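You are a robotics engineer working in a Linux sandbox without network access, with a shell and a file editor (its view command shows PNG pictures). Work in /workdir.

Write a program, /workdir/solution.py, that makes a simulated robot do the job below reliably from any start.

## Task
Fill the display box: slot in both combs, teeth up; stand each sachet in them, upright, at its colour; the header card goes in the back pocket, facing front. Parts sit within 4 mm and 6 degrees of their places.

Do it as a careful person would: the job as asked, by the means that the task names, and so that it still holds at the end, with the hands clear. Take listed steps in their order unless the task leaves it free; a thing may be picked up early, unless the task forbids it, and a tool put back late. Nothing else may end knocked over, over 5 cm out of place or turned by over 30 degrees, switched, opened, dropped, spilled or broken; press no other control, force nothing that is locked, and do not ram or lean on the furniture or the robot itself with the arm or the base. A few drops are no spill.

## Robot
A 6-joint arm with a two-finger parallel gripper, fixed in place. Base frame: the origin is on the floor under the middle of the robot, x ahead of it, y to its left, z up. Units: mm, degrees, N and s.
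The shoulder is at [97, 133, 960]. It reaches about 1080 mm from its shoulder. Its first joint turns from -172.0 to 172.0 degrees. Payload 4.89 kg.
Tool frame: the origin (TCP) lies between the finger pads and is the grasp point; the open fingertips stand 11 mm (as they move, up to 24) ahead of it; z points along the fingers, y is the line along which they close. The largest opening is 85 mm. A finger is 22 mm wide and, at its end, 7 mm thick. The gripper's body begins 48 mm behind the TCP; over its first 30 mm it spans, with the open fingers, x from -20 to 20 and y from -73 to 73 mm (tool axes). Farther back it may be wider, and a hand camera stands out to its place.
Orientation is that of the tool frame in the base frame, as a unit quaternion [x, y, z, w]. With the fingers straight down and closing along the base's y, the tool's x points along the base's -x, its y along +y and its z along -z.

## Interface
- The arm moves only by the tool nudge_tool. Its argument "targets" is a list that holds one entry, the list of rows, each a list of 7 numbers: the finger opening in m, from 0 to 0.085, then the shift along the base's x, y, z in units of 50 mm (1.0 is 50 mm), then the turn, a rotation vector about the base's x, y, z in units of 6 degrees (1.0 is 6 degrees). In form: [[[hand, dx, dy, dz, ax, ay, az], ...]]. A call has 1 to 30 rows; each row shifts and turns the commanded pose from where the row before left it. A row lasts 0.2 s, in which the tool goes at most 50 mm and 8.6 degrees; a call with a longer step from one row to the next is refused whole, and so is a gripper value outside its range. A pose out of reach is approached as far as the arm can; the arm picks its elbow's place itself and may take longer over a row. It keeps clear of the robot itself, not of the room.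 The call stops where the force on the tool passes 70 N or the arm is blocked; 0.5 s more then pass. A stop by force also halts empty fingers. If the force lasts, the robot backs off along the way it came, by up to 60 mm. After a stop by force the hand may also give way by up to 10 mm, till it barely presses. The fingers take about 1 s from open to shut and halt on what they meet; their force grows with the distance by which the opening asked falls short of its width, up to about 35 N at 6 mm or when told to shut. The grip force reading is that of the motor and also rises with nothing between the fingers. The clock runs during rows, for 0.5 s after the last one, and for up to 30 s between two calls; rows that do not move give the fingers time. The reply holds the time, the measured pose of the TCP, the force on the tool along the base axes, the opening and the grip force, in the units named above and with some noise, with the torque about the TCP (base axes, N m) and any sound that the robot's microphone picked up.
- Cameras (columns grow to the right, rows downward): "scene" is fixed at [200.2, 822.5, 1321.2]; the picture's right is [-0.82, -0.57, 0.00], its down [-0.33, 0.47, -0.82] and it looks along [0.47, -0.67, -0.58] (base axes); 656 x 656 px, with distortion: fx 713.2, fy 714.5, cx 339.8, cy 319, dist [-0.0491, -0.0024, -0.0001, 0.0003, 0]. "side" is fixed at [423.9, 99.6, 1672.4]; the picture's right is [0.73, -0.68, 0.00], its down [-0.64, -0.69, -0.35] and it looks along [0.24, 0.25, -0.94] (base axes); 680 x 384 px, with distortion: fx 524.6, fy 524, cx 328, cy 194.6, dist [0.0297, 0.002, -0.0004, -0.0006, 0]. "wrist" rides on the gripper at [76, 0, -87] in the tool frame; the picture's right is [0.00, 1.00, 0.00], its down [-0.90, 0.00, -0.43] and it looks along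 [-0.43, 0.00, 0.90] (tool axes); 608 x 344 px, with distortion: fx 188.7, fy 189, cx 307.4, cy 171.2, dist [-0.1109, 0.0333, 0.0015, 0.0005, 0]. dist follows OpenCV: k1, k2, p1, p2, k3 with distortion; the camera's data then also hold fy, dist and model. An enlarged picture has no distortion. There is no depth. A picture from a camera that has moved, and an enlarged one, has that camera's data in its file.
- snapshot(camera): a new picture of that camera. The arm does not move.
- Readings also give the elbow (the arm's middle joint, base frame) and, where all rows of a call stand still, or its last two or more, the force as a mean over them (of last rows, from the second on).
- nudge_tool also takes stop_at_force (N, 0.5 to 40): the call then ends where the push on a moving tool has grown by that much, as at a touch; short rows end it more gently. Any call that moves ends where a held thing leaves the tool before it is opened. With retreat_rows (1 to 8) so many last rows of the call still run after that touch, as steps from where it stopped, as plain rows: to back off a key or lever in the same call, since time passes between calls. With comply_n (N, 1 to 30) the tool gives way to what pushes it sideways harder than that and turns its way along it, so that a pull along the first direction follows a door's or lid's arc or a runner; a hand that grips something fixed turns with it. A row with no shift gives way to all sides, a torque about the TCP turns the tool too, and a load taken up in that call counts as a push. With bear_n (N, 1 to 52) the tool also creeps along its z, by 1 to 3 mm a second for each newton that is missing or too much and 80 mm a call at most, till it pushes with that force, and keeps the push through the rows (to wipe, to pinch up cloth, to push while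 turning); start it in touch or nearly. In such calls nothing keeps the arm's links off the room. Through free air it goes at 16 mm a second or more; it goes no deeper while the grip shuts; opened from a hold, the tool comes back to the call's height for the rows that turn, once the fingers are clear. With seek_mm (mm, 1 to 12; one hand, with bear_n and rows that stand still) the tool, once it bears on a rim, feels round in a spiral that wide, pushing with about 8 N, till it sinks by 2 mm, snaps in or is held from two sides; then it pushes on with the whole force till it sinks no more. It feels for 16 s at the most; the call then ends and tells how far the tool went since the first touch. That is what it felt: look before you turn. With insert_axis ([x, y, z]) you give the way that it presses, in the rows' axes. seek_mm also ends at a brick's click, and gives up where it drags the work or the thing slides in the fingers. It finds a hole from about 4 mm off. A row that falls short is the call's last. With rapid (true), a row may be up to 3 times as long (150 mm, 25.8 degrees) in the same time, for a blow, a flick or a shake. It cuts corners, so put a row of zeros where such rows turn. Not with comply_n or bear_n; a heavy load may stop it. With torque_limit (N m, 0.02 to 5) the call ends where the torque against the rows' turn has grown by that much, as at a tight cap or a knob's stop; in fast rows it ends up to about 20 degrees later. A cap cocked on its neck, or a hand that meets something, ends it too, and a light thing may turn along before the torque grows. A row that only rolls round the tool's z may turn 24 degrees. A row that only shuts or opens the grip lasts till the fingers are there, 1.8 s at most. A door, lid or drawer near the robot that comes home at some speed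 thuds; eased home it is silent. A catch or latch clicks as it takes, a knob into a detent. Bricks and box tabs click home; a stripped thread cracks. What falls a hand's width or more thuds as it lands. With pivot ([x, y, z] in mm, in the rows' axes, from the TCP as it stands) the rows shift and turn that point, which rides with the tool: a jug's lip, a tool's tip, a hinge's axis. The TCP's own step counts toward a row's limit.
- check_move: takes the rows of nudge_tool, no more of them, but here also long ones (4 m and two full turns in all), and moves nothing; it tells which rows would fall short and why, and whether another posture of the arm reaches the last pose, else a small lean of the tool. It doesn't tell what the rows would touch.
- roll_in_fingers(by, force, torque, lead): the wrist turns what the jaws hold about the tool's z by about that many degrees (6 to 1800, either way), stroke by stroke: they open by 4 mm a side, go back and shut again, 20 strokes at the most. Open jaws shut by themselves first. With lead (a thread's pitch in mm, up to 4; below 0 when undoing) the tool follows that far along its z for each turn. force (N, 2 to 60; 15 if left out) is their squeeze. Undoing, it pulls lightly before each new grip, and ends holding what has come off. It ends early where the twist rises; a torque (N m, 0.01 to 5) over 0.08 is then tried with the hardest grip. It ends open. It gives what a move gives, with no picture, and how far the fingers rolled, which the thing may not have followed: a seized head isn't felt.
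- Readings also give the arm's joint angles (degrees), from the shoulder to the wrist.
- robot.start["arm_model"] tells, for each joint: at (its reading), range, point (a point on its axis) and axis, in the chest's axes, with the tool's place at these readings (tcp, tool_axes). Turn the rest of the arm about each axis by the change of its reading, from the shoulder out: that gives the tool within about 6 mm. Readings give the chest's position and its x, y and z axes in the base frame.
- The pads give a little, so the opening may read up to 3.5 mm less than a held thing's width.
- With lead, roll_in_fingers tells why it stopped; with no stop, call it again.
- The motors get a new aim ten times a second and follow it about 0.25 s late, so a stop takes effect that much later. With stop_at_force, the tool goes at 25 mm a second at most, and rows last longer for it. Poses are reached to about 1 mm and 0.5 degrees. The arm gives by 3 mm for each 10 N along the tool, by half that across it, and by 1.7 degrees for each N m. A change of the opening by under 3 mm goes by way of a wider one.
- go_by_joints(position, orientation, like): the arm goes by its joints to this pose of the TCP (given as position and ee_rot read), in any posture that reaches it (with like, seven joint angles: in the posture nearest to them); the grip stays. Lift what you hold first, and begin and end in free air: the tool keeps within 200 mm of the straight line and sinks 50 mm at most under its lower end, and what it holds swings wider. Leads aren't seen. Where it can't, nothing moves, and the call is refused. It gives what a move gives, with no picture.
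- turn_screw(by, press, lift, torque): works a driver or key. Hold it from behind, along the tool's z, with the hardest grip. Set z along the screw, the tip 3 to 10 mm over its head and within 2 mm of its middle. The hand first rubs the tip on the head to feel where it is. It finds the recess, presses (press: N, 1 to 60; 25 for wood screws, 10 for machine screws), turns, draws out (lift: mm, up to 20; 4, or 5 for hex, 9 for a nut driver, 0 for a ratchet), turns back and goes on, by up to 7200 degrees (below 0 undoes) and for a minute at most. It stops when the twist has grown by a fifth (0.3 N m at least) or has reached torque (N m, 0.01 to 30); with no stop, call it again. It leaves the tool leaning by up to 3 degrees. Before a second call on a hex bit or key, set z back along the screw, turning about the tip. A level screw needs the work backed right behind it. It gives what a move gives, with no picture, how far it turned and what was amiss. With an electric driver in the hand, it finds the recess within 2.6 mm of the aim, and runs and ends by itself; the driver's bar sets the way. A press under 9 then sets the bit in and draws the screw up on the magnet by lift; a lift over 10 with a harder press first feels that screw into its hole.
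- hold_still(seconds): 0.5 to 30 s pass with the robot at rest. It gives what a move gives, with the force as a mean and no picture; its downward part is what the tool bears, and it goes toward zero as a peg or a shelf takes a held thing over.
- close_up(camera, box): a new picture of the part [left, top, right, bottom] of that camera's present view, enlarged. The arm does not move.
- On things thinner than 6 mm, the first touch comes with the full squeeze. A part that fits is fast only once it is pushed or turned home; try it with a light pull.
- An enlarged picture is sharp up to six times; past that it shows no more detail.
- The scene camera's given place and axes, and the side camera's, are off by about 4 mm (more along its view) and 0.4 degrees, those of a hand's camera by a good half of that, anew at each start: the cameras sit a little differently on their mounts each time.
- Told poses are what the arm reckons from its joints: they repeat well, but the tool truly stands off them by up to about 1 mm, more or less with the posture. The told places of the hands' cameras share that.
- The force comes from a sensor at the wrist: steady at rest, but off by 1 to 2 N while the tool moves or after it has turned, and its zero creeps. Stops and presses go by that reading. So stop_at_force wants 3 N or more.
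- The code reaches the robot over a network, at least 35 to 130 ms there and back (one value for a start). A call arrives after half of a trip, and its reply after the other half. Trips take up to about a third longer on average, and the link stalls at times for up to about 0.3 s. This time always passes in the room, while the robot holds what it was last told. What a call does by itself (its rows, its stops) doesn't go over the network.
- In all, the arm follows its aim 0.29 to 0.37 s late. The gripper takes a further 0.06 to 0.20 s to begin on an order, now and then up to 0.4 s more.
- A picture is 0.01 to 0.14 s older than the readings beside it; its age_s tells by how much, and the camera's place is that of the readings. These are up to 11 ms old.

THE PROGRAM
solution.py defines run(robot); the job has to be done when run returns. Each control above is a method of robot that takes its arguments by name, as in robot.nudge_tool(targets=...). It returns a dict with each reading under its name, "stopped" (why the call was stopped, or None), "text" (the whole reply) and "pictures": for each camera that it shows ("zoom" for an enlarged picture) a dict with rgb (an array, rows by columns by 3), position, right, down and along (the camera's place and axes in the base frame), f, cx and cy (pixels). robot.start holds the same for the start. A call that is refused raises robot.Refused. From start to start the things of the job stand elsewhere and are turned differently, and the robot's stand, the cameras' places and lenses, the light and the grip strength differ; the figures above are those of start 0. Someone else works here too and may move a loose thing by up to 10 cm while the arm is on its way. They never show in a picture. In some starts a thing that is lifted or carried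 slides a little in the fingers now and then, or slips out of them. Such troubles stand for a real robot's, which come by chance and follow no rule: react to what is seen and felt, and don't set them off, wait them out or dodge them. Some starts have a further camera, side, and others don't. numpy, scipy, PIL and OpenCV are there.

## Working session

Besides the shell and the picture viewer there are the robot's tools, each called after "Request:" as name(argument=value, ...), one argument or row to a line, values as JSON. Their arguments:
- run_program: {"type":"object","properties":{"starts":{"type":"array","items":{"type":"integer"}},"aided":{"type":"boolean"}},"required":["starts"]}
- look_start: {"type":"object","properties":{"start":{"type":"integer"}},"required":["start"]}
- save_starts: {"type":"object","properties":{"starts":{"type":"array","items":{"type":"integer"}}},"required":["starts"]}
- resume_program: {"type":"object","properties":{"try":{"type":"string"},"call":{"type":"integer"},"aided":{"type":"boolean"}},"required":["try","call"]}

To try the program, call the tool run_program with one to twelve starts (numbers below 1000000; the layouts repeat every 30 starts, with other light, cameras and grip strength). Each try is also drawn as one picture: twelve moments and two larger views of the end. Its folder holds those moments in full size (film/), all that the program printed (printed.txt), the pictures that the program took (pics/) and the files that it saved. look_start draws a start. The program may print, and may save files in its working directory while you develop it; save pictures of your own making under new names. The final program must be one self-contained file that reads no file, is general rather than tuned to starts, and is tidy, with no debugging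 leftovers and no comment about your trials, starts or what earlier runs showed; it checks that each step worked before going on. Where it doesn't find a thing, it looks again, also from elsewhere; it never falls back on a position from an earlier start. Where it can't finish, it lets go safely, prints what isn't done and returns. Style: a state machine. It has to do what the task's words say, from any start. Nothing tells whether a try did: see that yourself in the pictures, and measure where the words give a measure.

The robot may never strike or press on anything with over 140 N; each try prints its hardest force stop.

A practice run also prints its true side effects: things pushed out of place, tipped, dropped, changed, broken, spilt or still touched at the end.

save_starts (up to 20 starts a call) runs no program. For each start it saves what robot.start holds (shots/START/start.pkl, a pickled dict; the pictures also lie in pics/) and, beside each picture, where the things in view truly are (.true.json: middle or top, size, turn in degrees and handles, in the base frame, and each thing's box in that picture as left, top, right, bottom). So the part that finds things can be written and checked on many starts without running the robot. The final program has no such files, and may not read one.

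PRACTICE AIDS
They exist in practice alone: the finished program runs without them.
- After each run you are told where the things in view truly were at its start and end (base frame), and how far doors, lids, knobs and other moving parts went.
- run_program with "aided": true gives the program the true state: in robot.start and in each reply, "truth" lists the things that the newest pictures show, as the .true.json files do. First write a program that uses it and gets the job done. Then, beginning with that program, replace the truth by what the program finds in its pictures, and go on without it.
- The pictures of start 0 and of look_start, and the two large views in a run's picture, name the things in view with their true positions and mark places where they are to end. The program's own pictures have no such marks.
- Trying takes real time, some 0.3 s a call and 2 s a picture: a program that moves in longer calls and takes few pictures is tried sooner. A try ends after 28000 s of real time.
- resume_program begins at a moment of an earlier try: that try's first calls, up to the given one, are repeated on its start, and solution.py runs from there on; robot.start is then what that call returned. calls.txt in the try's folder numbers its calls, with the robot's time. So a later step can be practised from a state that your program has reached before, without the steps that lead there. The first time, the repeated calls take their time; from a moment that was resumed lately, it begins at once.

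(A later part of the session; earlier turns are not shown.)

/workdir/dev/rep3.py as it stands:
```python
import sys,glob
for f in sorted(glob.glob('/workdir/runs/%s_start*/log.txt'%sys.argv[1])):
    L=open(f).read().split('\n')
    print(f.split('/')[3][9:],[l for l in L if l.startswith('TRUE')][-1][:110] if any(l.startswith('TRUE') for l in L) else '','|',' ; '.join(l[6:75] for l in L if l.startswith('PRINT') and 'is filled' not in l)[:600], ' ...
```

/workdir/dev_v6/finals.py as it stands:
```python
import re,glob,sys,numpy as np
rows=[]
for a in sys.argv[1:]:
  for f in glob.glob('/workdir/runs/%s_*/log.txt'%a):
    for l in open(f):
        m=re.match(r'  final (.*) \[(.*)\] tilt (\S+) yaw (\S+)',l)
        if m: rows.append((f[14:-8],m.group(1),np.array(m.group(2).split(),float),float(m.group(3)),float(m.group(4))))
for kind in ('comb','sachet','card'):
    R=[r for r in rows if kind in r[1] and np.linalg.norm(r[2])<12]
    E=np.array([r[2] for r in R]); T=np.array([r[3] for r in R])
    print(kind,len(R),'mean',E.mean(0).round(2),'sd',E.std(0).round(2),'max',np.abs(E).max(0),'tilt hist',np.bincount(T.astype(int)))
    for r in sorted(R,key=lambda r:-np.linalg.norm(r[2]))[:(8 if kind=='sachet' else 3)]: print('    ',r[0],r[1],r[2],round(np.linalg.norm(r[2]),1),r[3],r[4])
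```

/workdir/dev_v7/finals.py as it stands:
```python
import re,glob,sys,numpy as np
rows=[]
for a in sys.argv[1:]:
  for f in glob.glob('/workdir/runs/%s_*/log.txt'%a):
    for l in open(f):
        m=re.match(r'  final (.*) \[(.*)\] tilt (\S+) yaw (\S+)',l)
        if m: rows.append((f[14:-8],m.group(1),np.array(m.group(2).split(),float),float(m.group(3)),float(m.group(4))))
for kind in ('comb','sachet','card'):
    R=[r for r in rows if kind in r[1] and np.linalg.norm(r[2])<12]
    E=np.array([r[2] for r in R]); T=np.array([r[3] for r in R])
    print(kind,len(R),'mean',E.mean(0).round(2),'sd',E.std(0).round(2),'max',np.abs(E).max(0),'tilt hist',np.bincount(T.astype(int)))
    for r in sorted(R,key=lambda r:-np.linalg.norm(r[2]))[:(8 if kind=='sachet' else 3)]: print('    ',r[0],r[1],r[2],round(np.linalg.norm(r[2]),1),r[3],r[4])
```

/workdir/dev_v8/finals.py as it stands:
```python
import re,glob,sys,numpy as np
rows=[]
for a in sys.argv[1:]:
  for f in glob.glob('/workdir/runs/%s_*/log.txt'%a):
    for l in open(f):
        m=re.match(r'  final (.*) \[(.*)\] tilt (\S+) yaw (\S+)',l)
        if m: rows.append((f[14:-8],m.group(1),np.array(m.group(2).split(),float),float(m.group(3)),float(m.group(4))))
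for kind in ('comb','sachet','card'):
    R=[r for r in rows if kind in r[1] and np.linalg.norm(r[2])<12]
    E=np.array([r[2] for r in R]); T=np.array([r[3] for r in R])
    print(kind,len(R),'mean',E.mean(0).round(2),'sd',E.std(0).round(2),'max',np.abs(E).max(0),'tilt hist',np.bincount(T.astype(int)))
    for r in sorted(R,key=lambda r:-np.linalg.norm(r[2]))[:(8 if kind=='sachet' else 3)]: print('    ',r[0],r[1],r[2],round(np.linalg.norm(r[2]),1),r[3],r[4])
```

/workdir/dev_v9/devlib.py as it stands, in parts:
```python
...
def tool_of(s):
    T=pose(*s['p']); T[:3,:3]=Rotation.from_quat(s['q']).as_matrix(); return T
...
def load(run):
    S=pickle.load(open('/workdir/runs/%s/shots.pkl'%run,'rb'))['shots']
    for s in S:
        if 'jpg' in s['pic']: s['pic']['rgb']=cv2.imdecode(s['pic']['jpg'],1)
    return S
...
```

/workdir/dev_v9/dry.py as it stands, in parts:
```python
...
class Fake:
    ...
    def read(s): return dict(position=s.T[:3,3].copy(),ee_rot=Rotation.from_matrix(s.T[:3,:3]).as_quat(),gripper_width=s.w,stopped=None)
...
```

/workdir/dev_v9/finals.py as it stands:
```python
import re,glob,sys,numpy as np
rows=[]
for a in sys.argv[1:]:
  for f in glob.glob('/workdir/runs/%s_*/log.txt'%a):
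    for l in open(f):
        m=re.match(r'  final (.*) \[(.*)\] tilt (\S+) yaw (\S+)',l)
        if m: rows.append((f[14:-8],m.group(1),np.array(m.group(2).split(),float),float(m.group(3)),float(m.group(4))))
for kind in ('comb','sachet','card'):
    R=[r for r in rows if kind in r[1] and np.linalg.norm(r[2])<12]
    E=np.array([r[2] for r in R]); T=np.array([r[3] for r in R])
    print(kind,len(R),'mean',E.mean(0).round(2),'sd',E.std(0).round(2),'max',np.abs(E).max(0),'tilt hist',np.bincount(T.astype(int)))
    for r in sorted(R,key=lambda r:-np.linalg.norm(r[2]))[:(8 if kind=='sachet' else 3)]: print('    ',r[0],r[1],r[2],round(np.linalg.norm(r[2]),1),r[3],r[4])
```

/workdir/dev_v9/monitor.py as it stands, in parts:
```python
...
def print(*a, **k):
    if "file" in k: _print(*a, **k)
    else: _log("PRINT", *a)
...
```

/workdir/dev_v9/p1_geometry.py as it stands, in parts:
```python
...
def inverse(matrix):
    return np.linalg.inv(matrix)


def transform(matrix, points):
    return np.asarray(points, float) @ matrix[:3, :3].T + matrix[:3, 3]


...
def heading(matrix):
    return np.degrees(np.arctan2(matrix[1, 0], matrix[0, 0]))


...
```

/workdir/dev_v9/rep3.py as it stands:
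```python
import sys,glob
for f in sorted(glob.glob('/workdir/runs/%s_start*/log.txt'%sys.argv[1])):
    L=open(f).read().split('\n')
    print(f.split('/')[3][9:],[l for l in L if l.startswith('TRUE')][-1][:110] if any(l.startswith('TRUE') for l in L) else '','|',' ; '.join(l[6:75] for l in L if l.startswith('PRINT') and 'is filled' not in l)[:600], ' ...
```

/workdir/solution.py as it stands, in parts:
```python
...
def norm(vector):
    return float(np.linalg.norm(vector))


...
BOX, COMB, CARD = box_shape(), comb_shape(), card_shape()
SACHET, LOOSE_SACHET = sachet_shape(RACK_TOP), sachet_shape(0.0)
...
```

```bash
cd /workdir/dev; python3 rep3.py 038; python3 finals.py 038 | grep -A5 ^sachet; grep -n "^STATE\|^PRINT" ../runs/038_start208/log.txt | sed 's/ cpu.*//' | awk '{printf "%s; ", $0}' | sed 's/STATE //g; s/ sachet//g; s/ in slot//g' | cut -c1-6000
```

```text
1 TRUE ok [1.7 4.1] [] |  
101 TRUE ok [2.2 4. ] [] |  
140 TRUE ok [2. 1.] [] |  
143 TRUE ok [2.2 3. ] [] |  
145 TRUE ok [1.5 1.4] [] | insert: stopped in row 1: the held thing left the tool; the commanded 
151 TRUE ok [2.7 4. ] [] | approach: the header card is not where it was 
203 TRUE ok [2.9 5. ] [] | lift: the comb is not between the fingers 
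208 TRUE BAD [21.9  5. ] ['red sachet in slot 8 [ 1.1 21.8  0. ] 0/0'] | insert: the red sachet met something over the box ; insert: the red sachet met something over the box ; insert: the red sachet met something over the box ; insert: the red sachet met something over the box ; insert: the red sachet met something over the box ; found 0.98 [560.2 563.8 751. ] yaw 42 tilt 90 lean 89 z [747. 754.] e ; rescue open 85 at [ 2.7 18.3 40. ] tilt 36/55 slot [539.8 585.8] cpu  ; found 0.77 [545.6 582.5 781.8] yaw 131 tilt 90 lean 4 z [724. 839.] e ; rescue open 22 at [-1.4  0.  78.6] tilt 45/45 slot [945.3 291.6] cpu  ; found 0.90 [985.3 265.9 751. ] yaw 46 tilt 90 lean 8 
43 TRUE ok [2.2 3. ] [] | the yellow sachet caught on the way in ; the yellow sachet caught on the way in ; the yellow sachet caught on the way in 
46 TRUE ok [1.7 5. ] [] | the red sachet slid in the fingers 
68 TRUE ok [1.6 0. ] [] |  
75 TRUE ok [1.8 5. ] [] |  
sachet 107 mean [0.43 0.36 0.  ] sd [0.84 0.94 0.  ] max [2.9 2.8 0. ] tilt hist [89  0  0  3  8  7]
     038_start208 red sachet in slot 9 [ 1.6 -2.8  0. ] 3.2 4.0 0.0
     038_start203 red sachet in slot 9 [-2.9  0.3  0. ] 2.9 0.0 0.0
     038_start151 red sachet in slot 9 [-1.4 -2.3  0. ] 2.7 4.0 0.0
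     038_start43 red sachet in slot 9 [ 1.9 -1.1  0. ] 2.2 0.0 0.0
     038_start143 green sachet in slot 1 [0.8 2.  0. ] 2.2 0.0 0.0
1:find_box | None; 7:calibrate_camera | None; 41:survey | None; 86:choose | None; 87:approach comb | back comb; 93:grasp comb | back comb; 99:lift comb | back comb; 108:carry comb | back comb; 115:insert comb | back comb; 131:release comb | back comb; 135:check comb | back comb; 141:choose comb | back comb; 142:approach comb | front comb; 148:grasp comb | front comb; 154:lift comb | front comb; 163:carry comb | front comb; 170:insert comb | front comb; 186:release comb | front comb; 190:check comb | front comb; 196:choose comb | front comb; 197:approach green | green 1; 203:grasp green | green 1; 209:lift green | green 1; 214:carry green | green 1; 219:insert green | green 1; 229:release green | green 1; 235:check green | green 1; 241:choose green | green 1; 242:approach green | green 2; 248:grasp green | green 2; 254:lift green | green 2; 259:carry green | green 2; 264:insert green | green 2; 274:release green | green 2; 280:check green | green 2; 286:choose green | green 2; 287:approach green | green 3; 293:grasp green | green 3; 299:lift green | green 3; 304:carry green | green 3; 309:insert green | green 3; 319:release green | green 3; 325:check green | green 3; 331:choose green | green 3; 332:approach yellow | yellow 4; 338:grasp yellow | yellow 4; 344:lift yellow | yellow 4; 349:carry yellow | yellow 4; 354:insert yellow | yellow 4; 364:release yellow | yellow 4; 370:check yellow | yellow 4; 376:choose yellow | yellow 4; 377:approach yellow | yellow 5; 383:grasp yellow | yellow 5; 389:lift yellow | yellow 5; 394:carry yellow | yellow 5; 399:insert yellow | yellow 5; 409:release yellow | yellow 5; 415:check yellow | yellow 5; 421:choose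 yellow | yellow 5; 422:approach yellow | yellow 6; 428:grasp yellow | yellow 6; 434:lift yellow | yellow 6; 439:carry yellow | yellow 6; 444:insert yellow | yellow 6; 454:release yellow | yellow 6; 460:check yellow | yellow 6; 466:choose yellow | yellow 6; 467:approach red | red 7; 473:grasp red | red 7; 479:lift red | red 7; 484:carry red | red 7; 489:insert red | red 7; 499:release red | red 7; 505:check red | red 7; 511:choose red | red 7; 512:approach red | red 8; 518:grasp red | red 8; 524:lift red | red 8; 529:carry red | red 8; 534:follow_box red | red 8; 540:go_on red | red 8; 541:carry red | red 8; 546:insert red | red 8; 548:PRINT insert: the red met something over the box; 549:recover red | red 8; 552:go_on red | red 8; 553:carry red | red 8; 558:insert red | red 8; 560:PRINT insert: the red met something over the box; 561:recover red | red 8; 564:go_on red | red 8; 565:carry red | red 8; 570:insert red | red 8; 572:PRINT insert: the red met something over the box; 573:recover red | red 8; 576:go_on red | red 8; 577:carry red | red 8; 582:insert red | red 8; 584:PRINT insert: the red met something over the box; 585:recover red | red 8; 588:go_on red | red 8; 589:carry red | red 8; 594:insert red | red 8; 596:PRINT insert: the red met something over the box; 597:recover red | red 8; 600:go_on red | red 8; 601:put_back red | red 8; 624:seek red | red 8; 660:PRINT found 0.98 [560.2 563.8 751. ] yaw 42 tilt 90 lean 89 z [747. 754.] err [-0.6 -1.1 -0. ] yaw -0.4 tilt 90/89.1; 661:retrieve red | red 8; 662:PRINT rescue open 85 at [ 2.7 18.3 40. ] tilt 36/55 slot [539.8 585.8]; 671:put_back red | red 8; 695:seek red | red 8; 741:PRINT found 0.77 [545.6 582.5 781.8] yaw 131 tilt 90 lean 4 z [724. 839.] err [2.2 0.2 0.8] yaw 1.3 tilt 90/3.5; 742:retrieve red | red 8;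 743:PRINT rescue open 22 at [-1.4  0.  78.6] tilt 45/45 slot [945.3 291.6]; 751:put_back red | red 8; 774:seek red | red 8; 810:PRINT found 0.90 [985.3 265.9 751. ] yaw 46 tilt 90 lean 89 z [748. 754.] err [-0.6 -1.  -0. ] yaw 0.1 tilt 90/89.2; 811:retrieve red | red 8; 812:PRINT rescue open 85 at [ 2.7 18.3 40. ] tilt 36/55 slot [539.8 585.8]; 817:PRINT retrieve: the fingers met something at the red; 818:recover red | red 8; 821:seek red | red 8; 856:PRINT found 1.03 [983.6 268.9 751.1] yaw 46 tilt 90 lean 89 z [748. 754.] err [-1.1 -0.5  0.1] yaw -0.1 tilt 90/89.3; 857:retrieve red | red 8; 858:PRINT rescue open 85 at [ 2.7 18.3 40. ] tilt 36/55 slot [539.8 585.8]; 863:PRINT retrieve: the fingers met something at the red; 864:recover red | red 8; 867:seek red | red 8; 902:PRINT found 1.03 [980.5 273.1 750.9] yaw 46 tilt 90 lean 89 z [747. 754.] err [-0.3 -1.  -0.1] yaw -0.1 tilt 90/89.2; 903:retrieve red | red 8; 904:PRINT rescue open 85 at [ 2.7 18.3 40. ] tilt 36/55 slot [539.8 585.8]; 905:PRINT the fingers have no room at the fallen red; 906:choose red | red 8; 907:approach red | red 9; 929:grasp red | red 9; 935:PRINT grasp: the red is not between the fingers; 936:recover red | red 9; 950:survey red | red 9; 970:choose red | red 9; 971:approach red | red 9; 978:grasp red | red 9; 984:lift red | red 9; 989:carry red | red 9; 994:insert red | red 9; 1004:release red | red 9; 1010:check red | red 9; 1016:choose red | red 9; 1017:seek red | red 9; 1051:PRINT found 1.01 [980.2 273.1 751.3] yaw 46 tilt 90 lean 89 z [748. 754.] err [-0.5 -0.7  0.3] yaw -0.1 tilt 90/89.5; 1052:retrieve red | red 9; 1053:PRINT rescue open 85 at [ 2.7 18.3 40. ] tilt 36/55 slot [539.8 585.8]; 1064:put_back red | red 9; 1089:seek red | red 9; 1125:PRINT found 0.97 [484.9 646.1 746.1] yaw 130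 tilt 91 lean 65 z [719. 773.] err [-0.7  0.6  0.1] yaw -0.1 tilt 91/65.2; 1126:retrieve red | red 9; 1127:PRINT rescue open 85 at [  2.7 -18.3  40. ] tilt 10/55 slot [519.7 608.8]; 1137:put_back red | red 9; 1161:seek red | red 9; 1197:PRINT found 0.97 [471.4 654.8 741.3] yaw 130 tilt 91 lean 70 z [719. 763.] err [ 1.2 -0.5  0.3] yaw -0.0 tilt 91/70.4; 1198:retrieve red | red 9; 1199:PRINT rescue open 85 at [-2.7 18.3 40. ] tilt 15/55 slot [519.7 608.8]; 1209:put_back red | red 9; 1233:seek red | red 9; 1269:PRINT found 0.97 [478.4 654.9 743.3] yaw 132 tilt 90 lean 69 z [720. 766.] err [-1.   0.4  1.3] yaw -0.4 tilt 90/69.3; 1270:retrieve red | red 9; 1271:PRINT rescue open 85 at [  2.7 -18.3  40. ] tilt 14/55 slot [519
```

View /workdir/runs/038_start208/film.png

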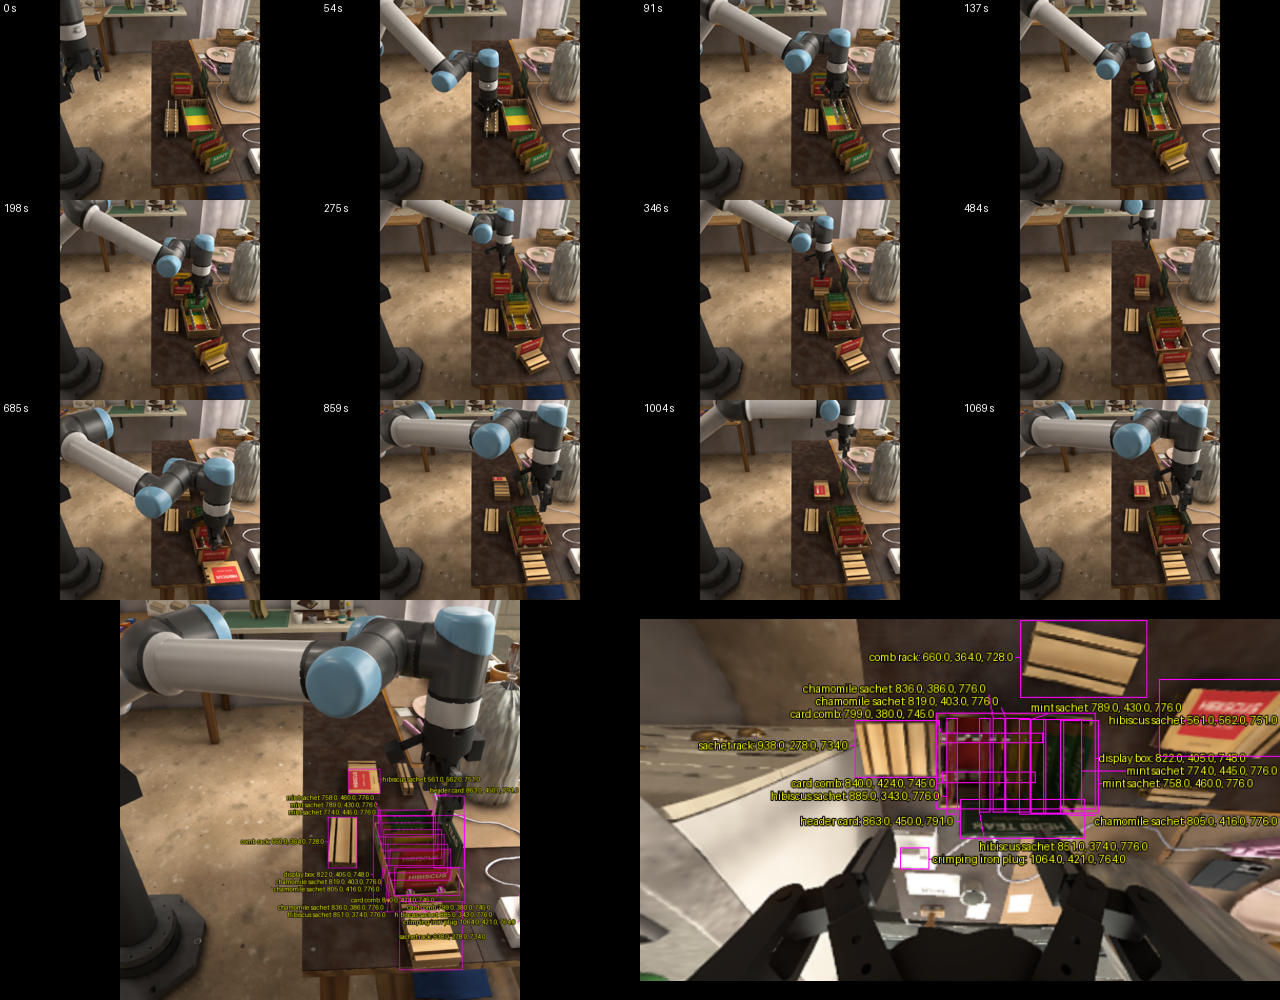

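```bash
cd /workdir/dev; sed -n '518,560p;600,626p' ../runs/038_start208/log.txt | cut -c1-210 | grep -v "      miss"; cat t44.py
```

```text
STATE grasp red sachet | red sachet in slot 8 cpu 23
    #204 t341 n4 d[-30.2  34.4  -9.4] -> [539.8, 585.7, 844.2] F[0.5, -1.3, -0.4] T[0.18, 0.06, 0.01] w22.1 q7 -1 
    #205 t343 n6 d[ -0.   0. -50.] -> [539.6, 585.6, 794.2] F[-0.9, 0.2, 0.9] T[-0.03, -0.12, -0.01] w22.1 q7 -1 
    #206 t345 n3 d[0. 0. 0.] -> [539.6, 585.6, 794.2] F[-1.1, 0.0, 0.4] T[0.0, -0.16, -0.02] w5.3 q7 -1 
STATE lift red sachet | red sachet in slot 8 cpu 23
    #207 t346 n4 d[-0.1 -0.1 30.1] -> [539.8, 585.7, 824.0] F[-0.3, 0.7, 0.0] T[-0.09, -0.04, -0.04] w5.3 q7 -1 
    #208 t348 n3 d[-0.  -0.  70.1] -> [539.8, 585.5, 894.5] F[-0.6, 0.1, 0.5] T[-0.01, -0.07, -0.02] w5.3 q7 -1 
STATE carry red sachet | red sachet in slot 8 cpu 23
    #209 t350 n10 d[ 250.7 -178.    13.8] -> [790.4, 407.7, 907.5] F[-1.0, 0.4, -0.1] T[-0.06, -0.13, -0.02] w5.3 q7 -26 
    #210 shot 55 f 439
  fit display box v1 agree 0.07 colour 0.00 moved [-1.7 -0.1 -0.  -0.   0.   0. ] err [-100.6  -15.5    0.5] yaw -0.5 tilt 0/0.0
STATE follow_box red sachet | red sachet in slot 8 cpu 23
    #211 t352 n6 d[-23.   69.   92.1] -> [767.2, 477.0, 999.9] F[-1.0, 0.5, -0.2] T[-0.06, -0.15, -0.01] w5.3 q7 -22 
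    #212 shot 56 f 210
  fit display box v1 agree 0.43 colour 0.00 moved [ 2.7 12.8  0.   0.  -0.   1.1] err [-96.1  -0.8   0.5] yaw 0.6 tilt 0/0.0
  fit display box v1 agree 0.94 colour 0.56 moved [-6.6 -3.9  0.   0.   0.  -0.1] err [ 1.1 -0.8  0.5] yaw -0.6 tilt 0/0.0
STATE go_on red sachet | red sachet in slot 8 cpu 24
STATE carry red sachet | red sachet in slot 8 cpu 24
    #213 t355 n9 d[ 105.5 -127.5  -91.9] -> [872.7, 349.8, 908.9] F[-0.9, 0.5, -0.1] T[-0.09, -0.12, -0.01] w5.3 q7 -32 
    #214 shot 57 f 442
  fit display box v1 agree 0.76 colour 1.00 moved [-0.5  1.  -0.  -0.   0.  -0. ] err [0.6 0.2 0.5] yaw -0.6 tilt 0/0.0
STATE insert red sachet | red sachet in slot 8 cpu 24
    #215 t356 n7 d[  0.3   0.9 -56.2] -> [872.2, 349.5, 907.6] F[0.3, -0.5, 1.5] T[0.09, 0.04, 0.0] w5.3 q7 -32 stopped in row 2: the force on the tool changed by as much as was asked; the commanded pose now li
PRINT insert: the red sachet met something over the box
STATE recover red sachet | red sachet in slot 8 cpu 24
    #216 t357 n1 d[ 0.   0.  12.4] -> [872.2, 350.0, 919.3] F[0.0, 0.6, 0.8] T[-0.09, 0.01, -0.01] w5.3 q7 -32 
STATE go_on red sachet | red sachet in slot 8 cpu 24
STATE carry red sachet | red sachet in slot 8 cpu 24
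    #217 t358 n3 d[  0.9   0.7 -11.7] -> [873.3, 350.5, 908.6] F[0.2, -0.2, 0.2] T[0.03, 0.02, 0.0] w5.3 q7 -32 
    #218 shot 58 f 442
  fit display box v1 agree 0.77 colour 1.00 moved [-0.  -0.5 -0.1 -0.   0.  -0. ] err [ 0.6 -0.3  0.4] yaw -0.6 tilt 0/0.0
STATE insert red sachet | red sachet in slot 8 cpu 24
    #219 t362 n7 d[ -0.4  -0.4 -56.2] -> [873.3, 349.8, 858.6] F[1.1, -0.4, 1.1] T[0.05, 0.17, 0.0] w5.3 q7 -32 stopped in row 7: the force on the tool changed by as much as was asked; the commanded pose now li
PRINT insert: the red sachet met something over the box
STATE go_on red sachet | red sachet in slot 8 cpu 24
STATE put_back red sachet | red sachet in slot 8 cpu 24
    #233 t385 n13 d[-333.7  235.4  -25.6] -> [539.7, 585.6, 893.6] F[0.3, -0.3, -1.0] T[0.04, 0.05, 0.0] w5.3 q7 -1 
    #234 t388 n7 d[ -0.    0.  -69.9] -> [540.0, 585.5, 841.1] F[-0.6, -0.2, 2.2] T[-0.04, -0.01, 0.01] w5.3 q7 -1 stopped in row 7: the force on the tool changed by as much as was asked; the commanded pose now
    #235 t389 n27 d[ -0.4   0.1 -52.9] -> [540.1, 585.5, 841.0] F[0.2, -0.2, 0.7] T[0.12, -0.04, 0.01] w5.3 q7 -1 stopped in row 3: the force on the tool changed by as much as was asked; the commanded pose now 
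    #236 t390 n3 d[0. 0. 8.] -> [540.1, 585.6, 848.6] F[-0.4, -0.6, -0.2] T[0.09, -0.07, -0.01] w5.3 q7 -1 
    #237 t391 n1 d[-1.2  0.8 -0. ] -> [539.6, 586.5, 848.5] F[-0.1, -0.5, -0.2] T[0.06, 0.0, 0.01] w5.3 q7 -0 
    #238 t393 n30 d[ -0.2  -0.  -58.6] -> [539.4, 586.1, 841.2] F[-0.2, 0.4, 0.9] T[-0.04, -0.02, 0.02] w5.3 q7 -0 stopped in row 6: the force on the tool changed by as much as was asked; the commanded pose now
    #239 t394 n3 d[0. 0. 8.] -> [538.7, 586.3, 849.4] F[0.8, 0.9, 0.2] T[-0.11, 0.1, -0.01] w5.3 q7 -0 
    #240 t395 n1 d[ 1.  -1.3  0. ] -> [539.9, 584.8, 849.3] F[-0.3, 0.0, 0.0] T[0.0, -0.04, 0.0] w5.3 q7 -1 
    #241 t397 n30 d[  0.1   0.  -59.1] -> [539.9, 584.8, 841.2] F[0.3, 0.1, 1.1] T[0.01, 0.05, 0.02] w5.3 q7 -1 stopped in row 6: the force on the tool changed by as much as was asked; the commanded pose now li
    #242 t398 n3 d[0. 0. 8.] -> [539.3, 585.5, 849.2] F[0.6, 0.1, -0.1] T[-0.03, 0.08, 0.01] w5.3 q7 -1 
    #243 t399 n1 d[-0.3  0.9 -0. ] -> [539.4, 585.4, 849.1] F[-0.6, 0.0, 0.2] T[0.0, -0.08, 0.01] w5.3 q7 -1 
    #244 t401 n30 d[  0.    0.1 -59. ] -> [539.5, 585.3, 841.1] F[0.8, -0.3, 1.9] T[0.06, 0.08, 0.01] w5.3 q7 -1 stopped in row 7: the force on the tool changed by as much as was asked; the commanded pose now l
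    #245 t402 n3 d[0. 0. 0.] -> [539.5, 585.3, 841.1] F[0.4, -0.2, 0.4] T[0.03, 0.05, 0.01] w7.9 q7 -1 
    #246 t404 n4 d[ 0. -0. 50.] -> [539.6, 586.1, 890.5] F[0.5, -0.9, 0.3] T[0.14, 0.05, 0.01] w7.9 q7 -1 
STATE seek red sachet | red sachet in slot 8 cpu 24
    #247 t405 n2 d[ 0.   0.6 28.9] -> [539.5, 586.4, 920.2] F[-0.4, -0.2, 0.4] T[0.03, -0.05, 0.01] w7.9 q7 -1 
from devlib import *
ims=[]
for a in sys.argv[1:]:
    run,i=a.split(':'); s=load(run)[int(i)]; v=view_of(s,s['mount']); B=believed(s)
    ims.append(draw(v,[Body('s',LOOSE_SACHET,s['seek'][2],'red')] if 'seek' in s else B,B,sc=1.0,text=a,gamma=0.8))
save(ims,2)
```

```bash
cd /workdir/dev; python3 t44.py 038_start208:54 038_start208:55 038_start208:57 038_start208:59; python3 - <<'E'
from devlib import *
S=load('038_start208')
for i in range(51,63):
    s=S[i]; T=tool_of(s)
    for t in s['truth']:
        if t['name']=='hibiscus sachet' and t['centre'][2]>790: print(i,s['tag'],transform(inverse(T),t['centre']),t['tilt'],t['yaw'],heading(T)%180)
E
```

```text
51 carry red sachet [-0.42  0.58 29.7 ] 0 46.0 46.412511735783596
52 insert red sachet [-1.19  0.07 30.1 ] 0 46.0 46.412511735783596
55 carry red sachet [ 0.45  6.79 52.51] 12 46.0 46.156608096582005
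56 follow_box red sachet [-0.12  7.07 52.92] 12 47.0 46.66816122493336
57 carry red sachet [ 0.4   6.38 52.89] 11 46.0 46.307022518684164
58 carry red sachet [-0.09  6.3  53.59] 11 46.0 46.307022518684164
59 carry red sachet [-0.44  6.36 53.29] 11 46.0 46.307022518684164
60 carry red sachet [ 0.13  6.24 52.89] 11 46.0 46.307022518684164
61 carry red sachet [ 0.41  6.1  53.59] 11 46.0 46.307022518684164
```

View /workdir/pics/a.jpg

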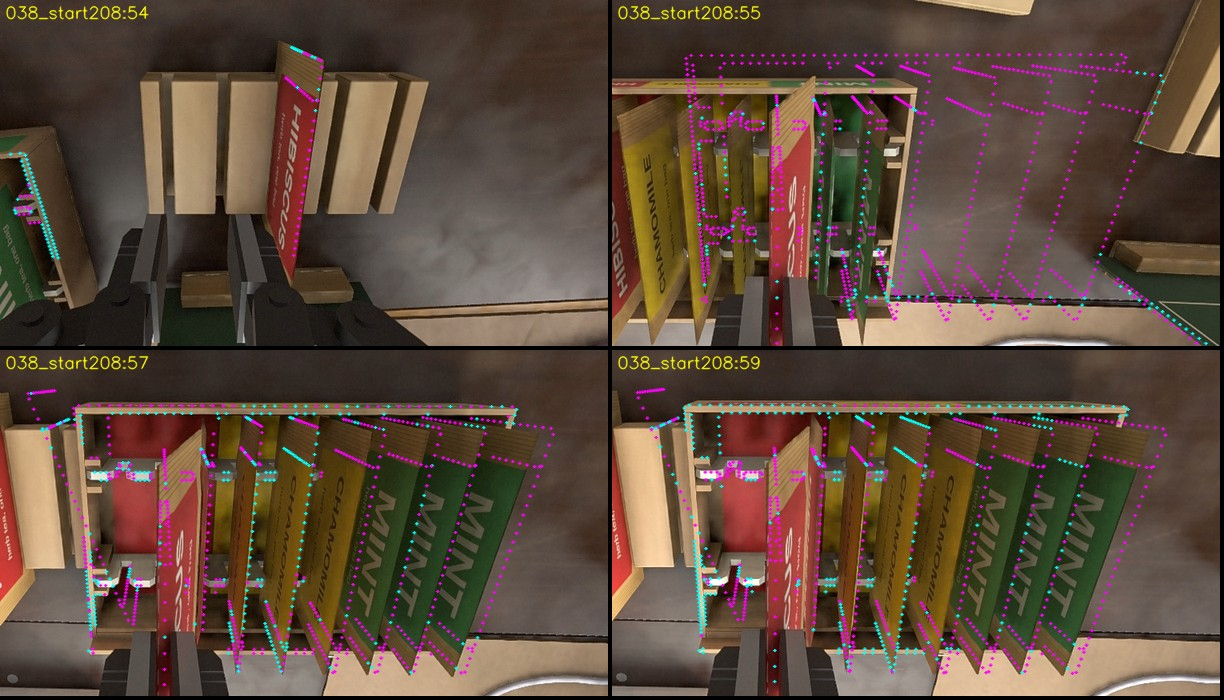

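```bash
cd /workdir/dev; cat > t62.py <<'E'
from devlib import *
import re
for d in sorted(glob.glob('/workdir/runs/03[3-9]_*/shots.pkl')+glob.glob('/workdir/runs/02[6-9]_*/shots.pkl')):
    if '# ---- experiment' in open(d[:-9]+'solution.py').read(): continue
    S=pickle.load(open(d,'rb'))['shots']; last=None
    for i,s in enumerate(S):
        if s['cam']!='wrist' or not s['truth']: continue
        held=[b for b in s['bodies'] if b[3]=='arm']
        if not held: last=None; continue
        T=tool_of(s); n=held[0][0]; sh=COMB if 'comb' in n else CARD if 'card' in n else SACHET
        c=transform(held[0][2],(0,0,sh.size[2]/2))
        ts=[t for t in s['truth'] if t['name'].split()[-1]==n.split()[-1]]
        if not ts: continue
        t=min(ts,key=lambda t:norm(t['centre']-c)); e=(t['centre']-c)@T[:3,:3]
        if norm(e)>3.5 or s['w']<(4.5 if sh is SACHET else 0):
            if last is None or norm(e-last)>2: print(d[14:-10],i,s['tag'],'err',e.round(1),'in tool',transform(inverse(T),t['centre']).round(1),'tilt',t['tilt'],'w',s['w'])
            last=e
E
python3 t62.py | cut -c1-150; grep -B8 -A6 "slid in" ../runs/038_start46/log.txt | grep -v "   miss" | cut -c1-150
```

```text
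028_start140 11 lift comb err [-0.3  0.2 -9.4] in tool [-0.1  0.2 24. ] tilt 0 w 4.1
028_start140 13 carry comb err [ 0.6  0.1 -7.1] in tool [ 0.8  0.1 26.3] tilt 0 w 4.1
028_start140 19 lift comb err [ 0.4 -0.  -9.8] in tool [ 0.6 -0.  23.6] tilt 0 w 4.1
028_start140 72 carry header card err [-2.4  0.5  3.9] in tool [-26.4   0.5  56.4] tilt 3 w 2.7
028_start141 11 lift comb err [ -0.1   0.4 -10.1] in tool [-0.3  0.4 22.9] tilt 0 w 4.1
028_start141 20 lift comb err [ -0.2   0.4 -10.1] in tool [ 0.3  0.4 23.2] tilt 0 w 4.1
028_start142 12 lift comb err [ 1.  -0.4 -9.3] in tool [ 0.8 -0.4 23.8] tilt 0 w 4.0
028_start142 21 lift comb err [ 1.4  0.  -9.2] in tool [ 1.2  0.  23.8] tilt 0 w 4.0
028_start143 11 lift comb err [ -0.7  -0.5 -10. ] in tool [-1.1 -0.5 23.1] tilt 0 w 4.0
028_start143 19 lift comb err [ -0.8  -0.4 -10.4] in tool [-1.  -0.4 23.2] tilt 0 w 4.0
028_start143 35 carry green sachet err [-1.   0.6  4.9] in tool [-7.7  0.6 42.5] tilt 2 w 5.3
028_start144 11 lift comb err [  0.1   0.1 -10.6] in tool [ 0.6  0.1 22.6] tilt 0 w 3.9
028_start144 19 lift comb err [ -0.5  -0.5 -10.7] in tool [-0.3 -0.5 22.1] tilt 0 w 3.9
028_start145 11 lift comb err [ -0.1   0.6 -11. ] in tool [-0.2  0.6 22.1] tilt 0 w 4.0
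028_start145 19 lift comb err [  0.2   0.3 -10. ] in tool [ 0.1  0.3 22.8] tilt 0 w 4.0
028_start145 48 carry yellow sachet err [-0.1  0.2  6.9] in tool [-0.2  0.2 44.5] tilt 0 w 5.2
028_start146 14 lift comb err [ 1.4  0.1 -9.7] in tool [ 1.6  0.1 23.3] tilt 0 w 4.0
028_start146 23 lift comb err [ 1.5  0.9 -8.8] in tool [ 1.1  0.9 24.4] tilt 0 w 4.0
028_start146 35 carry green sachet err [-0.7  1.8  3.7] in tool [-1.2  1.8 41.8] tilt 0 w 5.2
028_start146 57 carry red sachet err [-0.5  1.4  6.3] in tool [-0.9  1.4 44.7] tilt 0 w 5.2
028_start147 11 lift comb err [ 0.1 -0.2 -8.7] in tool [ 0.4 -0.2 24.2] tilt 0 w 4.0
028_start147 19 lift comb err [ 1.3 -0.6 -9.8] in tool [ 1.3 -0.6 22.7] tilt 0 w 4.0
028_start147 31 carry green sachet err [0.6 0.5 5.4] in tool [ 0.2  0.5 43. ] tilt 0 w 5.2
028_start147 53 insert red sachet err [-0.2  1.3  4.2] in tool [-0.4  1.3 42. ] tilt 0 w 5.2
028_start147 65 carry header card err [-0.5 -0.3 21.2] in tool [-0.3 -0.3 78.7] tilt 0 w 2.8
028_start148 12 lift comb err [  0.8  -1.  -10. ] in tool [ 0.8 -1.  23.1] tilt 0 w 4.0
028_start148 21 lift comb err [ 1.3 -0.5 -9.9] in tool [ 0.9 -0.5 23. ] tilt 0 w 4.0
028_start148 23 carry comb err [ 0.4 -0.6 -5.8] in tool [-0.  -0.6 27.1] tilt 0 w 4.0
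028_start149 12 lift comb err [ -0.3  -0.6 -10.9] in tool [-0.4 -0.6 22.2] tilt 0 w 4.1
028_start149 20 lift comb err [  0.8   0.2 -10.4] in tool [ 0.4  0.2 22.5] tilt 0 w 4.1
028_start150 11 lift comb err [ -0.3   1.  -11. ] in tool [ 0.1  1.  22.1] tilt 0 w 3.8
028_start150 19 lift comb err [ -0.3   0.6 -11. ] in tool [-0.3  0.6 21.9] tilt 0 w 3.8
028_start151 11 lift comb err [  0.2   0.2 -10.2] in tool [-0.3  0.2 23. ] tilt 0 w 4.0
028_start151 19 lift comb err [  0.4  -0.5 -10.2] in tool [ 0.8 -0.5 22.1] tilt 0 w 4.0
028_start151 73 carry header card err [-11.    0.7  25.1] in tool [-35.6   0.7  77.8] tilt 3 w 2.9
033_start152 12 lift comb err [  0.4  -0.5 -10.8] in tool [ 0.2 -0.5 22.4] tilt 0 w 4.1
033_start152 21 lift comb err [  0.3   0.2 -10.9] in tool [ 1.   0.2 21.5] tilt 0 w 4.1
033_start153 11 lift comb err [ 0.2 -0.4 -9.8] in tool [ 0.5 -0.4 23.5] tilt 0 w 3.9
033_start153 19 lift comb err [-0.1 -0.5 -9.6] in tool [-0.3 -0.5 23.6] tilt 0 w 3.9
033_start154 11 lift comb err [ -0.3  -0.3 -10. ] in tool [ 0.  -0.3 23. ] tilt 0 w 4.1
033_start154 19 lift comb err [  0.8  -0.2 -10. ] in tool [ 0.7 -0.2 23.3] tilt 0 w 4.1
033_start155 12 lift comb err [ 3.4  0.  -9.5] in tool [-7.4  0.  21.7] tilt 0 w 4.0
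033_start155 20 lift comb err [ -0.3  -0.9 -10.6] in tool [-0.6 -0.9 22.6] tilt 0 w 4.0
033_start155 32 carry green sachet err [ 1.1 -0.2  4.1] in tool [-13.9  -0.2  42.3] tilt 3 w 5.0
033_start155 52 carry red sachet err [ 0.4 -0.4  4. ] in tool [ 7.  -0.4 41.4] tilt 0 w 5.0
033_start155 69 insert header card err [-4.5  0.6  3.3] in tool [-41.1   0.6  47.6] tilt 9 w 2.9
033_start156 12 lift comb err [ -0.6  -0.5 -10.3] in tool [-0.5 -0.5 23. ] tilt 0 w 4.0
033_start156 21 lift comb err [ -0.4  -0.3 -10.5] in tool [-0.1 -0.3 22.2] tilt 0 w 4.0
033_start157 11 lift comb err [ -0.5   0.2 -10. ] in tool [-1.2  0.2 22.9] tilt 0 w 4.1
033_start157 19 lift comb err [  0.    0.4 -10.5] in tool [ 0.3  0.4 22.6] tilt 0 w 4.1
033_start158 11 lift comb err [  0.3  -0.1 -10.7] in tool [-0.1 -0.1 22.7] tilt 0 w 4.1
033_start158 27 lift comb err [ -0.2  -0.2 -11.2] in tool [-0.3 -0.2 21.5] tilt 0 w 4.1
033_start159 11 lift comb err [-0.4  0.  -9.8] in tool [-0.7  0.  22.9] tilt 0 w 4.0
033_start159 13 carry comb err [-0.8 -0.1 -5.4] in tool [-1.1 -0.1 27.3] tilt 0 w 4.0
033_start159 19 lift comb err [ -0.2  -0.1 -10.3] in tool [-0.2 -0.1 22.6] tilt 0 w 4.0
033_start160 12 lift comb err [ -0.7   0.1 -10.4] in tool [-1.5  0.1 22.4] tilt 0 w 4.2
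033_start160 21 lift comb err [  0.1   0.3 -10.2] in tool [ 0.4  0.3 22.9] tilt 0 w 4.2
033_start161 11 lift comb err [-0.   0.6 -9.9] in tool [-0.8  0.6 23.2] tilt 0 w 4.0
033_start161 19 lift comb err [ -0.6  -0.1 -11.5] in tool [-0.2 -0.1 21.5] tilt 0 w 4.0
033_start193 12 lift comb err [ 5.9  0.7 -7.7] in tool [-13.1   0.7  19.7] tilt 0 w 3.9
033_start193 20 lift comb err [ 2.2  0.2 -9.2] in tool [-3.2  0.2 23.6] tilt 0 w 3.9
033_start198 11 lift comb err [ -0.4  -1.2 -10.3] in tool [-0.8 -1.2 22.5] tilt 0 w 4.2
033_start198 19 lift comb err [ -0.3  -0.3 -10.6] in tool [-0.1 -0.3 21.8] tilt 0 w 4.2
033_start198 39 carry yellow sachet err [ 0.2 -0.7  3.6] in tool [ 0.1 -0.7 41. ] tilt 0 w 5.3
034_start13 19 lift comb err [  3.3  -0.6 -10.8] in tool [-7.8 -0.6 20.6] tilt 0 w 3.9
034_start13 28 lift comb err [ -0.6   0.5 -10.9] in tool [-0.8  0.5 21.8] tilt 0 w 3.9
034_start16 18 lift comb err [ -0.3  -0.1 -11.2] in tool [-0.8 -0.1 21.8] tilt 0 w 3.9
034_start16 27 lift comb err [ -0.6   0.4 -10.3] in tool [-1.2  0.4 22.9] tilt 0 w 3.9
034_start16 71 carry red sachet err [-0.7 -0.2  6.3] in tool [-0.8 -0.2 43.8] tilt 0 w 5.1
034_start16 80 carry header card err [0.1 0.7 3.6] in tool [ 0.2  0.7 61. ] tilt 0 w 2.7
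034_start18 18 lift comb err [ 0.1 -0.2 -9.9] in tool [-0.1 -0.2 23.4] tilt 0 w 4.1
034_start18 27 lift comb err [  0.5   0.1 -10.3] in tool [ 0.9  0.1 23.2] tilt 0 w 4.1
035_start101 11 lift comb err [ -0.6  -0.3 -10.3] in tool [-0.7 -0.3 22.6] tilt 0 w 4.0
035_start101 20 lift comb err [ -0.2  -0.1 -10. ] in tool [ 0.1 -0.1 22.7] tilt 0 w 4.0
035_start121 11 lift comb err [ -0.1   0.9 -10.4] in tool [ 0.1  0.9 22.4] tilt 0 w 3.8
035_start121 19 lift comb err [ -0.9   0.1 -10.4] in tool [-0.2  0.1 22.8] tilt 0 w 3.8
035_start125 11 lift comb err [ 3.8  0.7 -8.1] in tool [-10.5   0.7  22. ] tilt 0 w 4.1
035_start125 19 lift comb err [  0.3   0.1 -10.2] in tool [ 0.1  0.1 23.4] tilt 0 w 4.1
035_start125 63 carry red sachet err [3.1 0.5 4.7] in tool [-4.7  0.5 44.4] tilt 3 w 5.3
035_start125 92 carry yellow sachet err [ 1.9 -0.5  8.6] in tool [ 8.6 -0.5 46. ] tilt 1 w 5.3
035_start145 11 lift comb err [ -0.2   0.5 -10.4] in tool [-0.7  0.5 22.1] tilt 0 w 4.0
035_start145 19 lift comb err [ -0.5   0.3 -10.5] in tool [-0.8  0.3 22.3] tilt 0 w 4.0
035_start145 40 insert yellow sachet err [-0.6 -0.4  6.4] in tool [ 0.  -0.4 44.5] tilt 0 w 5.2
035_start43 12 lift comb err [ 5.7 -0.1 -8. ] in tool [-13.4  -0.1  18.9] tilt 0 w 4.0
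035_start43 14 carry comb err [ 3.4  0.2 -3.7] in tool [-15.7   0.2  23.3] tilt 1 w 4.0
035_start43 21 lift comb err [ 1.4  0.  -9.3] in tool [-3.7  0.  22.7] tilt 0 w 4.0
035_start43 66 carry header card err [-4.8  0.   2. ] in tool [ 0.6  0.  81.5] tilt 8 w 2.9
035_start46 11 lift comb err [ -0.7   0.1 -10.8] in tool [-0.2  0.1 22.5] tilt 0 w 4.0
035_start46 19 lift comb err [ -0.3  -0.1 -10.4] in tool [-0.6 -0.1 22.9] tilt 0 w 4.0
035_start46 27 carry green sachet err [-0.1  0.3  7.4] in tool [ 3.8  0.3 45.6] tilt 1 w 5.3
035_start46 49 carry yellow sachet err [-0.3  0.7  5.1] in tool [-0.2  0.7 42.8] tilt 0 w 5.3
035_start66 11 lift comb err [ -0.4  -0.2 -10.1] in tool [ 0.2 -0.2 23.2] tilt 0 w 4.0
035_start66 13 carry comb err [-0.4  0.  -5.3] in tool [ 0.2  0.  28. ] tilt 0 w 4.0
035_start66 19 lift comb err [-1.3 -0.  -9.7] in tool [-1.6 -0.  23.2] tilt 0 w 4.0
035_start66 31 carry green sachet err [ 1.7 -0.3  6. ] in tool [-10.1  -0.3  45. ] tilt 4 w 5.2
035_start68 11 lift comb err [ -0.6   0.  -11.3] in tool [-0.5  0.  21.6] tilt 0 w 3.9
035_start68 19 lift comb err [ -1.    0.3 -11. ] in tool [-0.9  0.3 21.9] tilt 0 w 3.9
035_start68 59 carry red sachet err [ 1.1 -0.7  6.6] in tool [ 1.1 -0.7 44.6] tilt 0 w 5.1
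035_start75 11 lift comb err [ -0.8   0.2 -10.6] in tool [-1.6  0.2 22.5] tilt 0 w 3.9
035_start75 19 lift comb err [ -0.3  -0.1 -10.2] in tool [-0.7 -0.1 22.6] tilt 0 w 3.9
035_start84 11 lift comb err [ -0.4   0.1 -10. ] in tool [-0.4  0.1 22.9] tilt 0 w 3.9
035_start84 19 lift comb err [ -0.2   0.4 -10. ] in tool [-0.4  0.4 22.7] tilt 0 w 3.9
037_start206 12 lift comb err [-0.1 -0.8 -9.9] in tool [ 0.4 -0.8 22.7] tilt 0 w 4.0
037_start206 16 insert comb err [-0.5 -0.9  5.6] in tool [ 0.6 -0.6 27.6] tilt 4 w 4.0
037_start206 17 insert comb err [-0.4  0.2 -5.1] in tool [ 0.2  0.2 27.5] tilt 0 w 4.0
037_start206 20 lift comb err [ -0.9  -0.4 -10. ] in tool [-1.2 -0.4 23.1] tilt 0 w 4.0
037_start206 28 carry green sachet err [-0.7 -0.3  5.7] in tool [-0.7 -0.3 43.8] tilt 0 w 5.2
037_start206 44 carry yellow sachet err [ 0.3 -0.   9.2] in tool [ 0.4 -0.  46.8] tilt 0 w 5.2
037_start208 11 lift comb err [ -0.    0.4 -10.3] in tool [-0.4  0.4 22.6] tilt 0 w 4.1
037_start208 19 lift comb err [  0.    0.4 -10.1] in tool [ 0.   0.4 22.9] tilt 0 w 4.1
037_start211 12 lift comb err [-0.7  0.2 -9.8] in tool [-0.5  0.2 23.2] tilt 0 w 4.0
037_start211 21 lift comb err [ -0.6   0.3 -10.1] in tool [-0.7  0.3 23.5] tilt 0 w 4.0
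038_start1 11 lift comb err [  0.4  -0.2 -10. ] in tool [ 0.3 -0.2 22.9] tilt 0 w 4.1
038_start1 19 lift comb err [ 0.6  0.2 -9.9] in tool [ 0.7  0.2 23.1] tilt 0 w 4.1
038_start101 11 lift comb err [  0.1  -0.6 -10. ] in tool [ 0.4 -0.6 22.9] tilt 0 w 4.0
038_start101 20 lift comb err [  0.   -0.  -10.1] in tool [ 0.1 -0.  23.3] tilt 0 w 4.0
038_start101 28 carry green sachet err [ 0.4 -0.3  4.9] in tool [ 0.5 -0.3 35.1] tilt 0 w 5.2
038_start101 32 carry green sachet err [ 0.4 -0.4  5.3] in tool [ 0.4 -0.4 35.3] tilt 0 w 5.2
038_start101 45 carry yellow sachet err [-0.6 -0.1  4.5] in tool [-0.5 -0.1 35. ] tilt 0 w 5.2
038_start140 11 lift comb err [-0.2 -0.2 -9.4] in tool [-0.  -0.2 23.8] tilt 0 w 4.1
038_start140 19 lift comb err [ 0.8 -0.1 -9.7] in tool [ 0.8 -0.1 23.1] tilt 0 w 4.1
038_start140 47 carry yellow sachet err [-0.6 -0.2  6. ] in tool [-0.3 -0.2 36.4] tilt 1 w 5.3
038_start143 11 lift comb err [ -1.   -0.3 -10.6] in tool [-0.9 -0.3 22.4] tilt 0 w 4.0
038_start143 13 carry comb err [-1.3 -0.1 -5.2] in tool [-1.3 -0.1 27.8] tilt 0 w 4.0
038_start143 19 lift comb err [ -1.7  -0.4 -10.3] in tool [-1.9 -0.4 22.4] tilt 0 w 4.0
038_start143 65 carry header card err [-1.8 -0.6  4.6] in tool [-2.4 -0.6 62.3] tilt 2 w 2.6
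038_start145 11 lift comb err [ -0.8  -0.2 -10.9] in tool [-0.1 -0.2 22.3] tilt 0 w 4.0
038_start145 19 lift comb err [ -0.4  -0.1 -11. ] in tool [-0.5 -0.1 21.9] tilt 0 w 4.0
038_start145 58 insert red sachet err [-0.1  0.1  9.6] in tool [ 0.1  0.1 39.4] tilt 0 w 5.2
038_start151 11 lift comb err [ -0.2  -0.5 -10.5] in tool [-0.7 -0.5 22.6] tilt 0 w 4.0
038_start151 20 lift comb err [ -0.5  -0.1 -10.8] in tool [-0.  -0.1 22.8] tilt 0 w 4.0
038_start203 19 lift comb err [ -0.1   0.6 -10. ] in tool [ 0.2  0.6 22.5] tilt 0 w 4.0
038_start203 27 lift comb err [  0.3   0.2 -10. ] in tool [ 0.5  0.2 23.8] tilt 0 w 4.0
038_start203 35 carry green sachet err [0.4 0.  6.7] in tool [ 0.2  0.  36.2] tilt 0 w 5.2
038_start203 47 carry yellow sachet err [-0.4  0.1  4.4] in tool [ 0.   0.1 34.1] tilt 0 w 5.2
038_start203 72 carry header card err [-0.2  0.3 16.3] in tool [ 0.8  0.3 73.9] tilt 1 w 2.8
038_start208 11 lift comb err [  0.    0.5 -10.7] in tool [ 0.6  0.5 22. ] tilt 0 w 4.1
038_start208 19 lift comb err [ -0.4   0.4 -10.4] in tool [-0.7  0.4 22.5] tilt 0 w 4.1
038_start208 55 carry red sachet err [ 0.7  6.8 22.4] in tool [ 0.4  6.8 52.5] tilt 12 w 5.3
038_start43 12 lift comb err [ 5.6  0.  -8. ] in tool [-13.2   0.   19. ] tilt 0 w 4.0
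038_start43 14 carry comb err [ 4.1  0.9 -5.5] in tool [-14.7   0.9  21.4] tilt 1 w 4.0
038_start43 21 lift comb err [ 1.2  0.4 -9.6] in tool [-4.5  0.4 22.2] tilt 0 w 4.0
038_start43 41 carry yellow sachet err [-1.3 -0.4  7.7] in tool [-10.2  -0.4  40.1] tilt 4 w 5.1
038_start43 64 carry red sachet err [-1.8  0.2  3. ] in tool [-20.5   0.2  35. ] tilt 2 w 5.1
038_start46 12 lift comb err [  0.4   0.3 -10.7] in tool [ 0.9  0.3 22.3] tilt 0 w 4.0
038_start46 20 lift comb err [ -0.6  -0.3 -10.9] in tool [-0.2 -0.3 22.2] tilt 0 w 4.0
038_start46 33 insert green sachet err [-0.5  0.3  4. ] in tool [-15.4   0.3  34.2] tilt 3 w 5.3
038_start68 11 lift comb err [ -1.5  -0.3 -11.1] in tool [-1.3 -0.3 22.5] tilt 0 w 3.9
038_start68 19 lift comb err [ -1.1  -0.5 -11.3] in tool [-1.5 -0.5 21.8] tilt 0 w 3.9
038_start68 28 insert green sachet err [ 1.5 -0.9  5.1] in tool [ 1.2 -0.9 35. ] tilt 0 w 5.1
038_start68 39 carry yellow sachet err [ 0.4 -0.4 16.2] in tool [ 0.5 -0.4 46.4] tilt 0 w 5.1
038_start68 59 carry red sachet err [ 1.5 -0.7 19.3] in tool [ 1.7 -0.7 48.7] tilt 0 w 5.1
038_start75 12 lift comb err [  0.3   0.2 -10.8] in tool [-0.3  0.2 22.4] tilt 0 w 3.9
038_start75 14 carry comb err [-0.2  0.2 -6.5] in tool [-0.8  0.2 26.7] tilt 0 w 3.9
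038_start75 20 lift comb err [  0.2   0.1 -10.2] in tool [ 0.7  0.1 23.2] tilt 0 w 3.9
038_start75 45 insert yellow sachet err [-0.2 -0.   3.7] in tool [ 0.4 -0.  33.6] tilt 1 w 5.2
    #208 t339 n4 d[-32.1  30.3  -9.8] -> [517.4, 572.8, 843.0] F[0.0, 0.1, 0.1] T[-0.02, -0.01, 0.0] w22.0 q7 -7 
    #209 t342 n5 d[  0.    0.1 -49.8] -> [517.7, 573.0, 793.7] F[-0.1, -0.5, 0.0] T[0.07, -0.01, -0.01] w22.0 q7 -7 
    #210 t344 n3 d[0. 0. 0.] -> [517.7, 573.0, 793.7] F[-0.5, -0.2, -0.1] T[0.05, -0.04, 0.0] w5.3 q7 -7 
STATE lift red sachet | red sachet in slot 8 cpu 29
    #211 t345 n4 d[ 0.1 -0.  30. ] -> [517.7, 572.6, 823.7] F[-0.2, -0.1, -0.7] T[0.0, -0.01, -0.03] w2.5 q7 -7 
PRINT the red sachet slid in the fingers
STATE put_back red sachet | red sachet in slot 8 cpu 29
    #212 t346 n5 d[ 0.   0.1 -8. ] -> [517.8, 572.6, 823.6] F[-0.1, 0.1, 0.4] T[0.0, -0.02, 0.01] w2.5 q7 -7 stopped in row 3: the force on the tool c
    #213 t348 n3 d[0. 0. 0.] -> [517.8, 572.6, 823.6] F[0.2, 0.0, 0.1] T[-0.01, 0.02, -0.01] w8.1 q7 -7 
    #214 t349 n4 d[ 0.1 -0.1 50. ] -> [517.5, 572.7, 872.8] F[0.0, 0.0, 0.5] T[0.01, -0.02, 0.0] w8.1 q7 -7 
STATE seek red sachet | red sachet in slot 8 cpu 29
```

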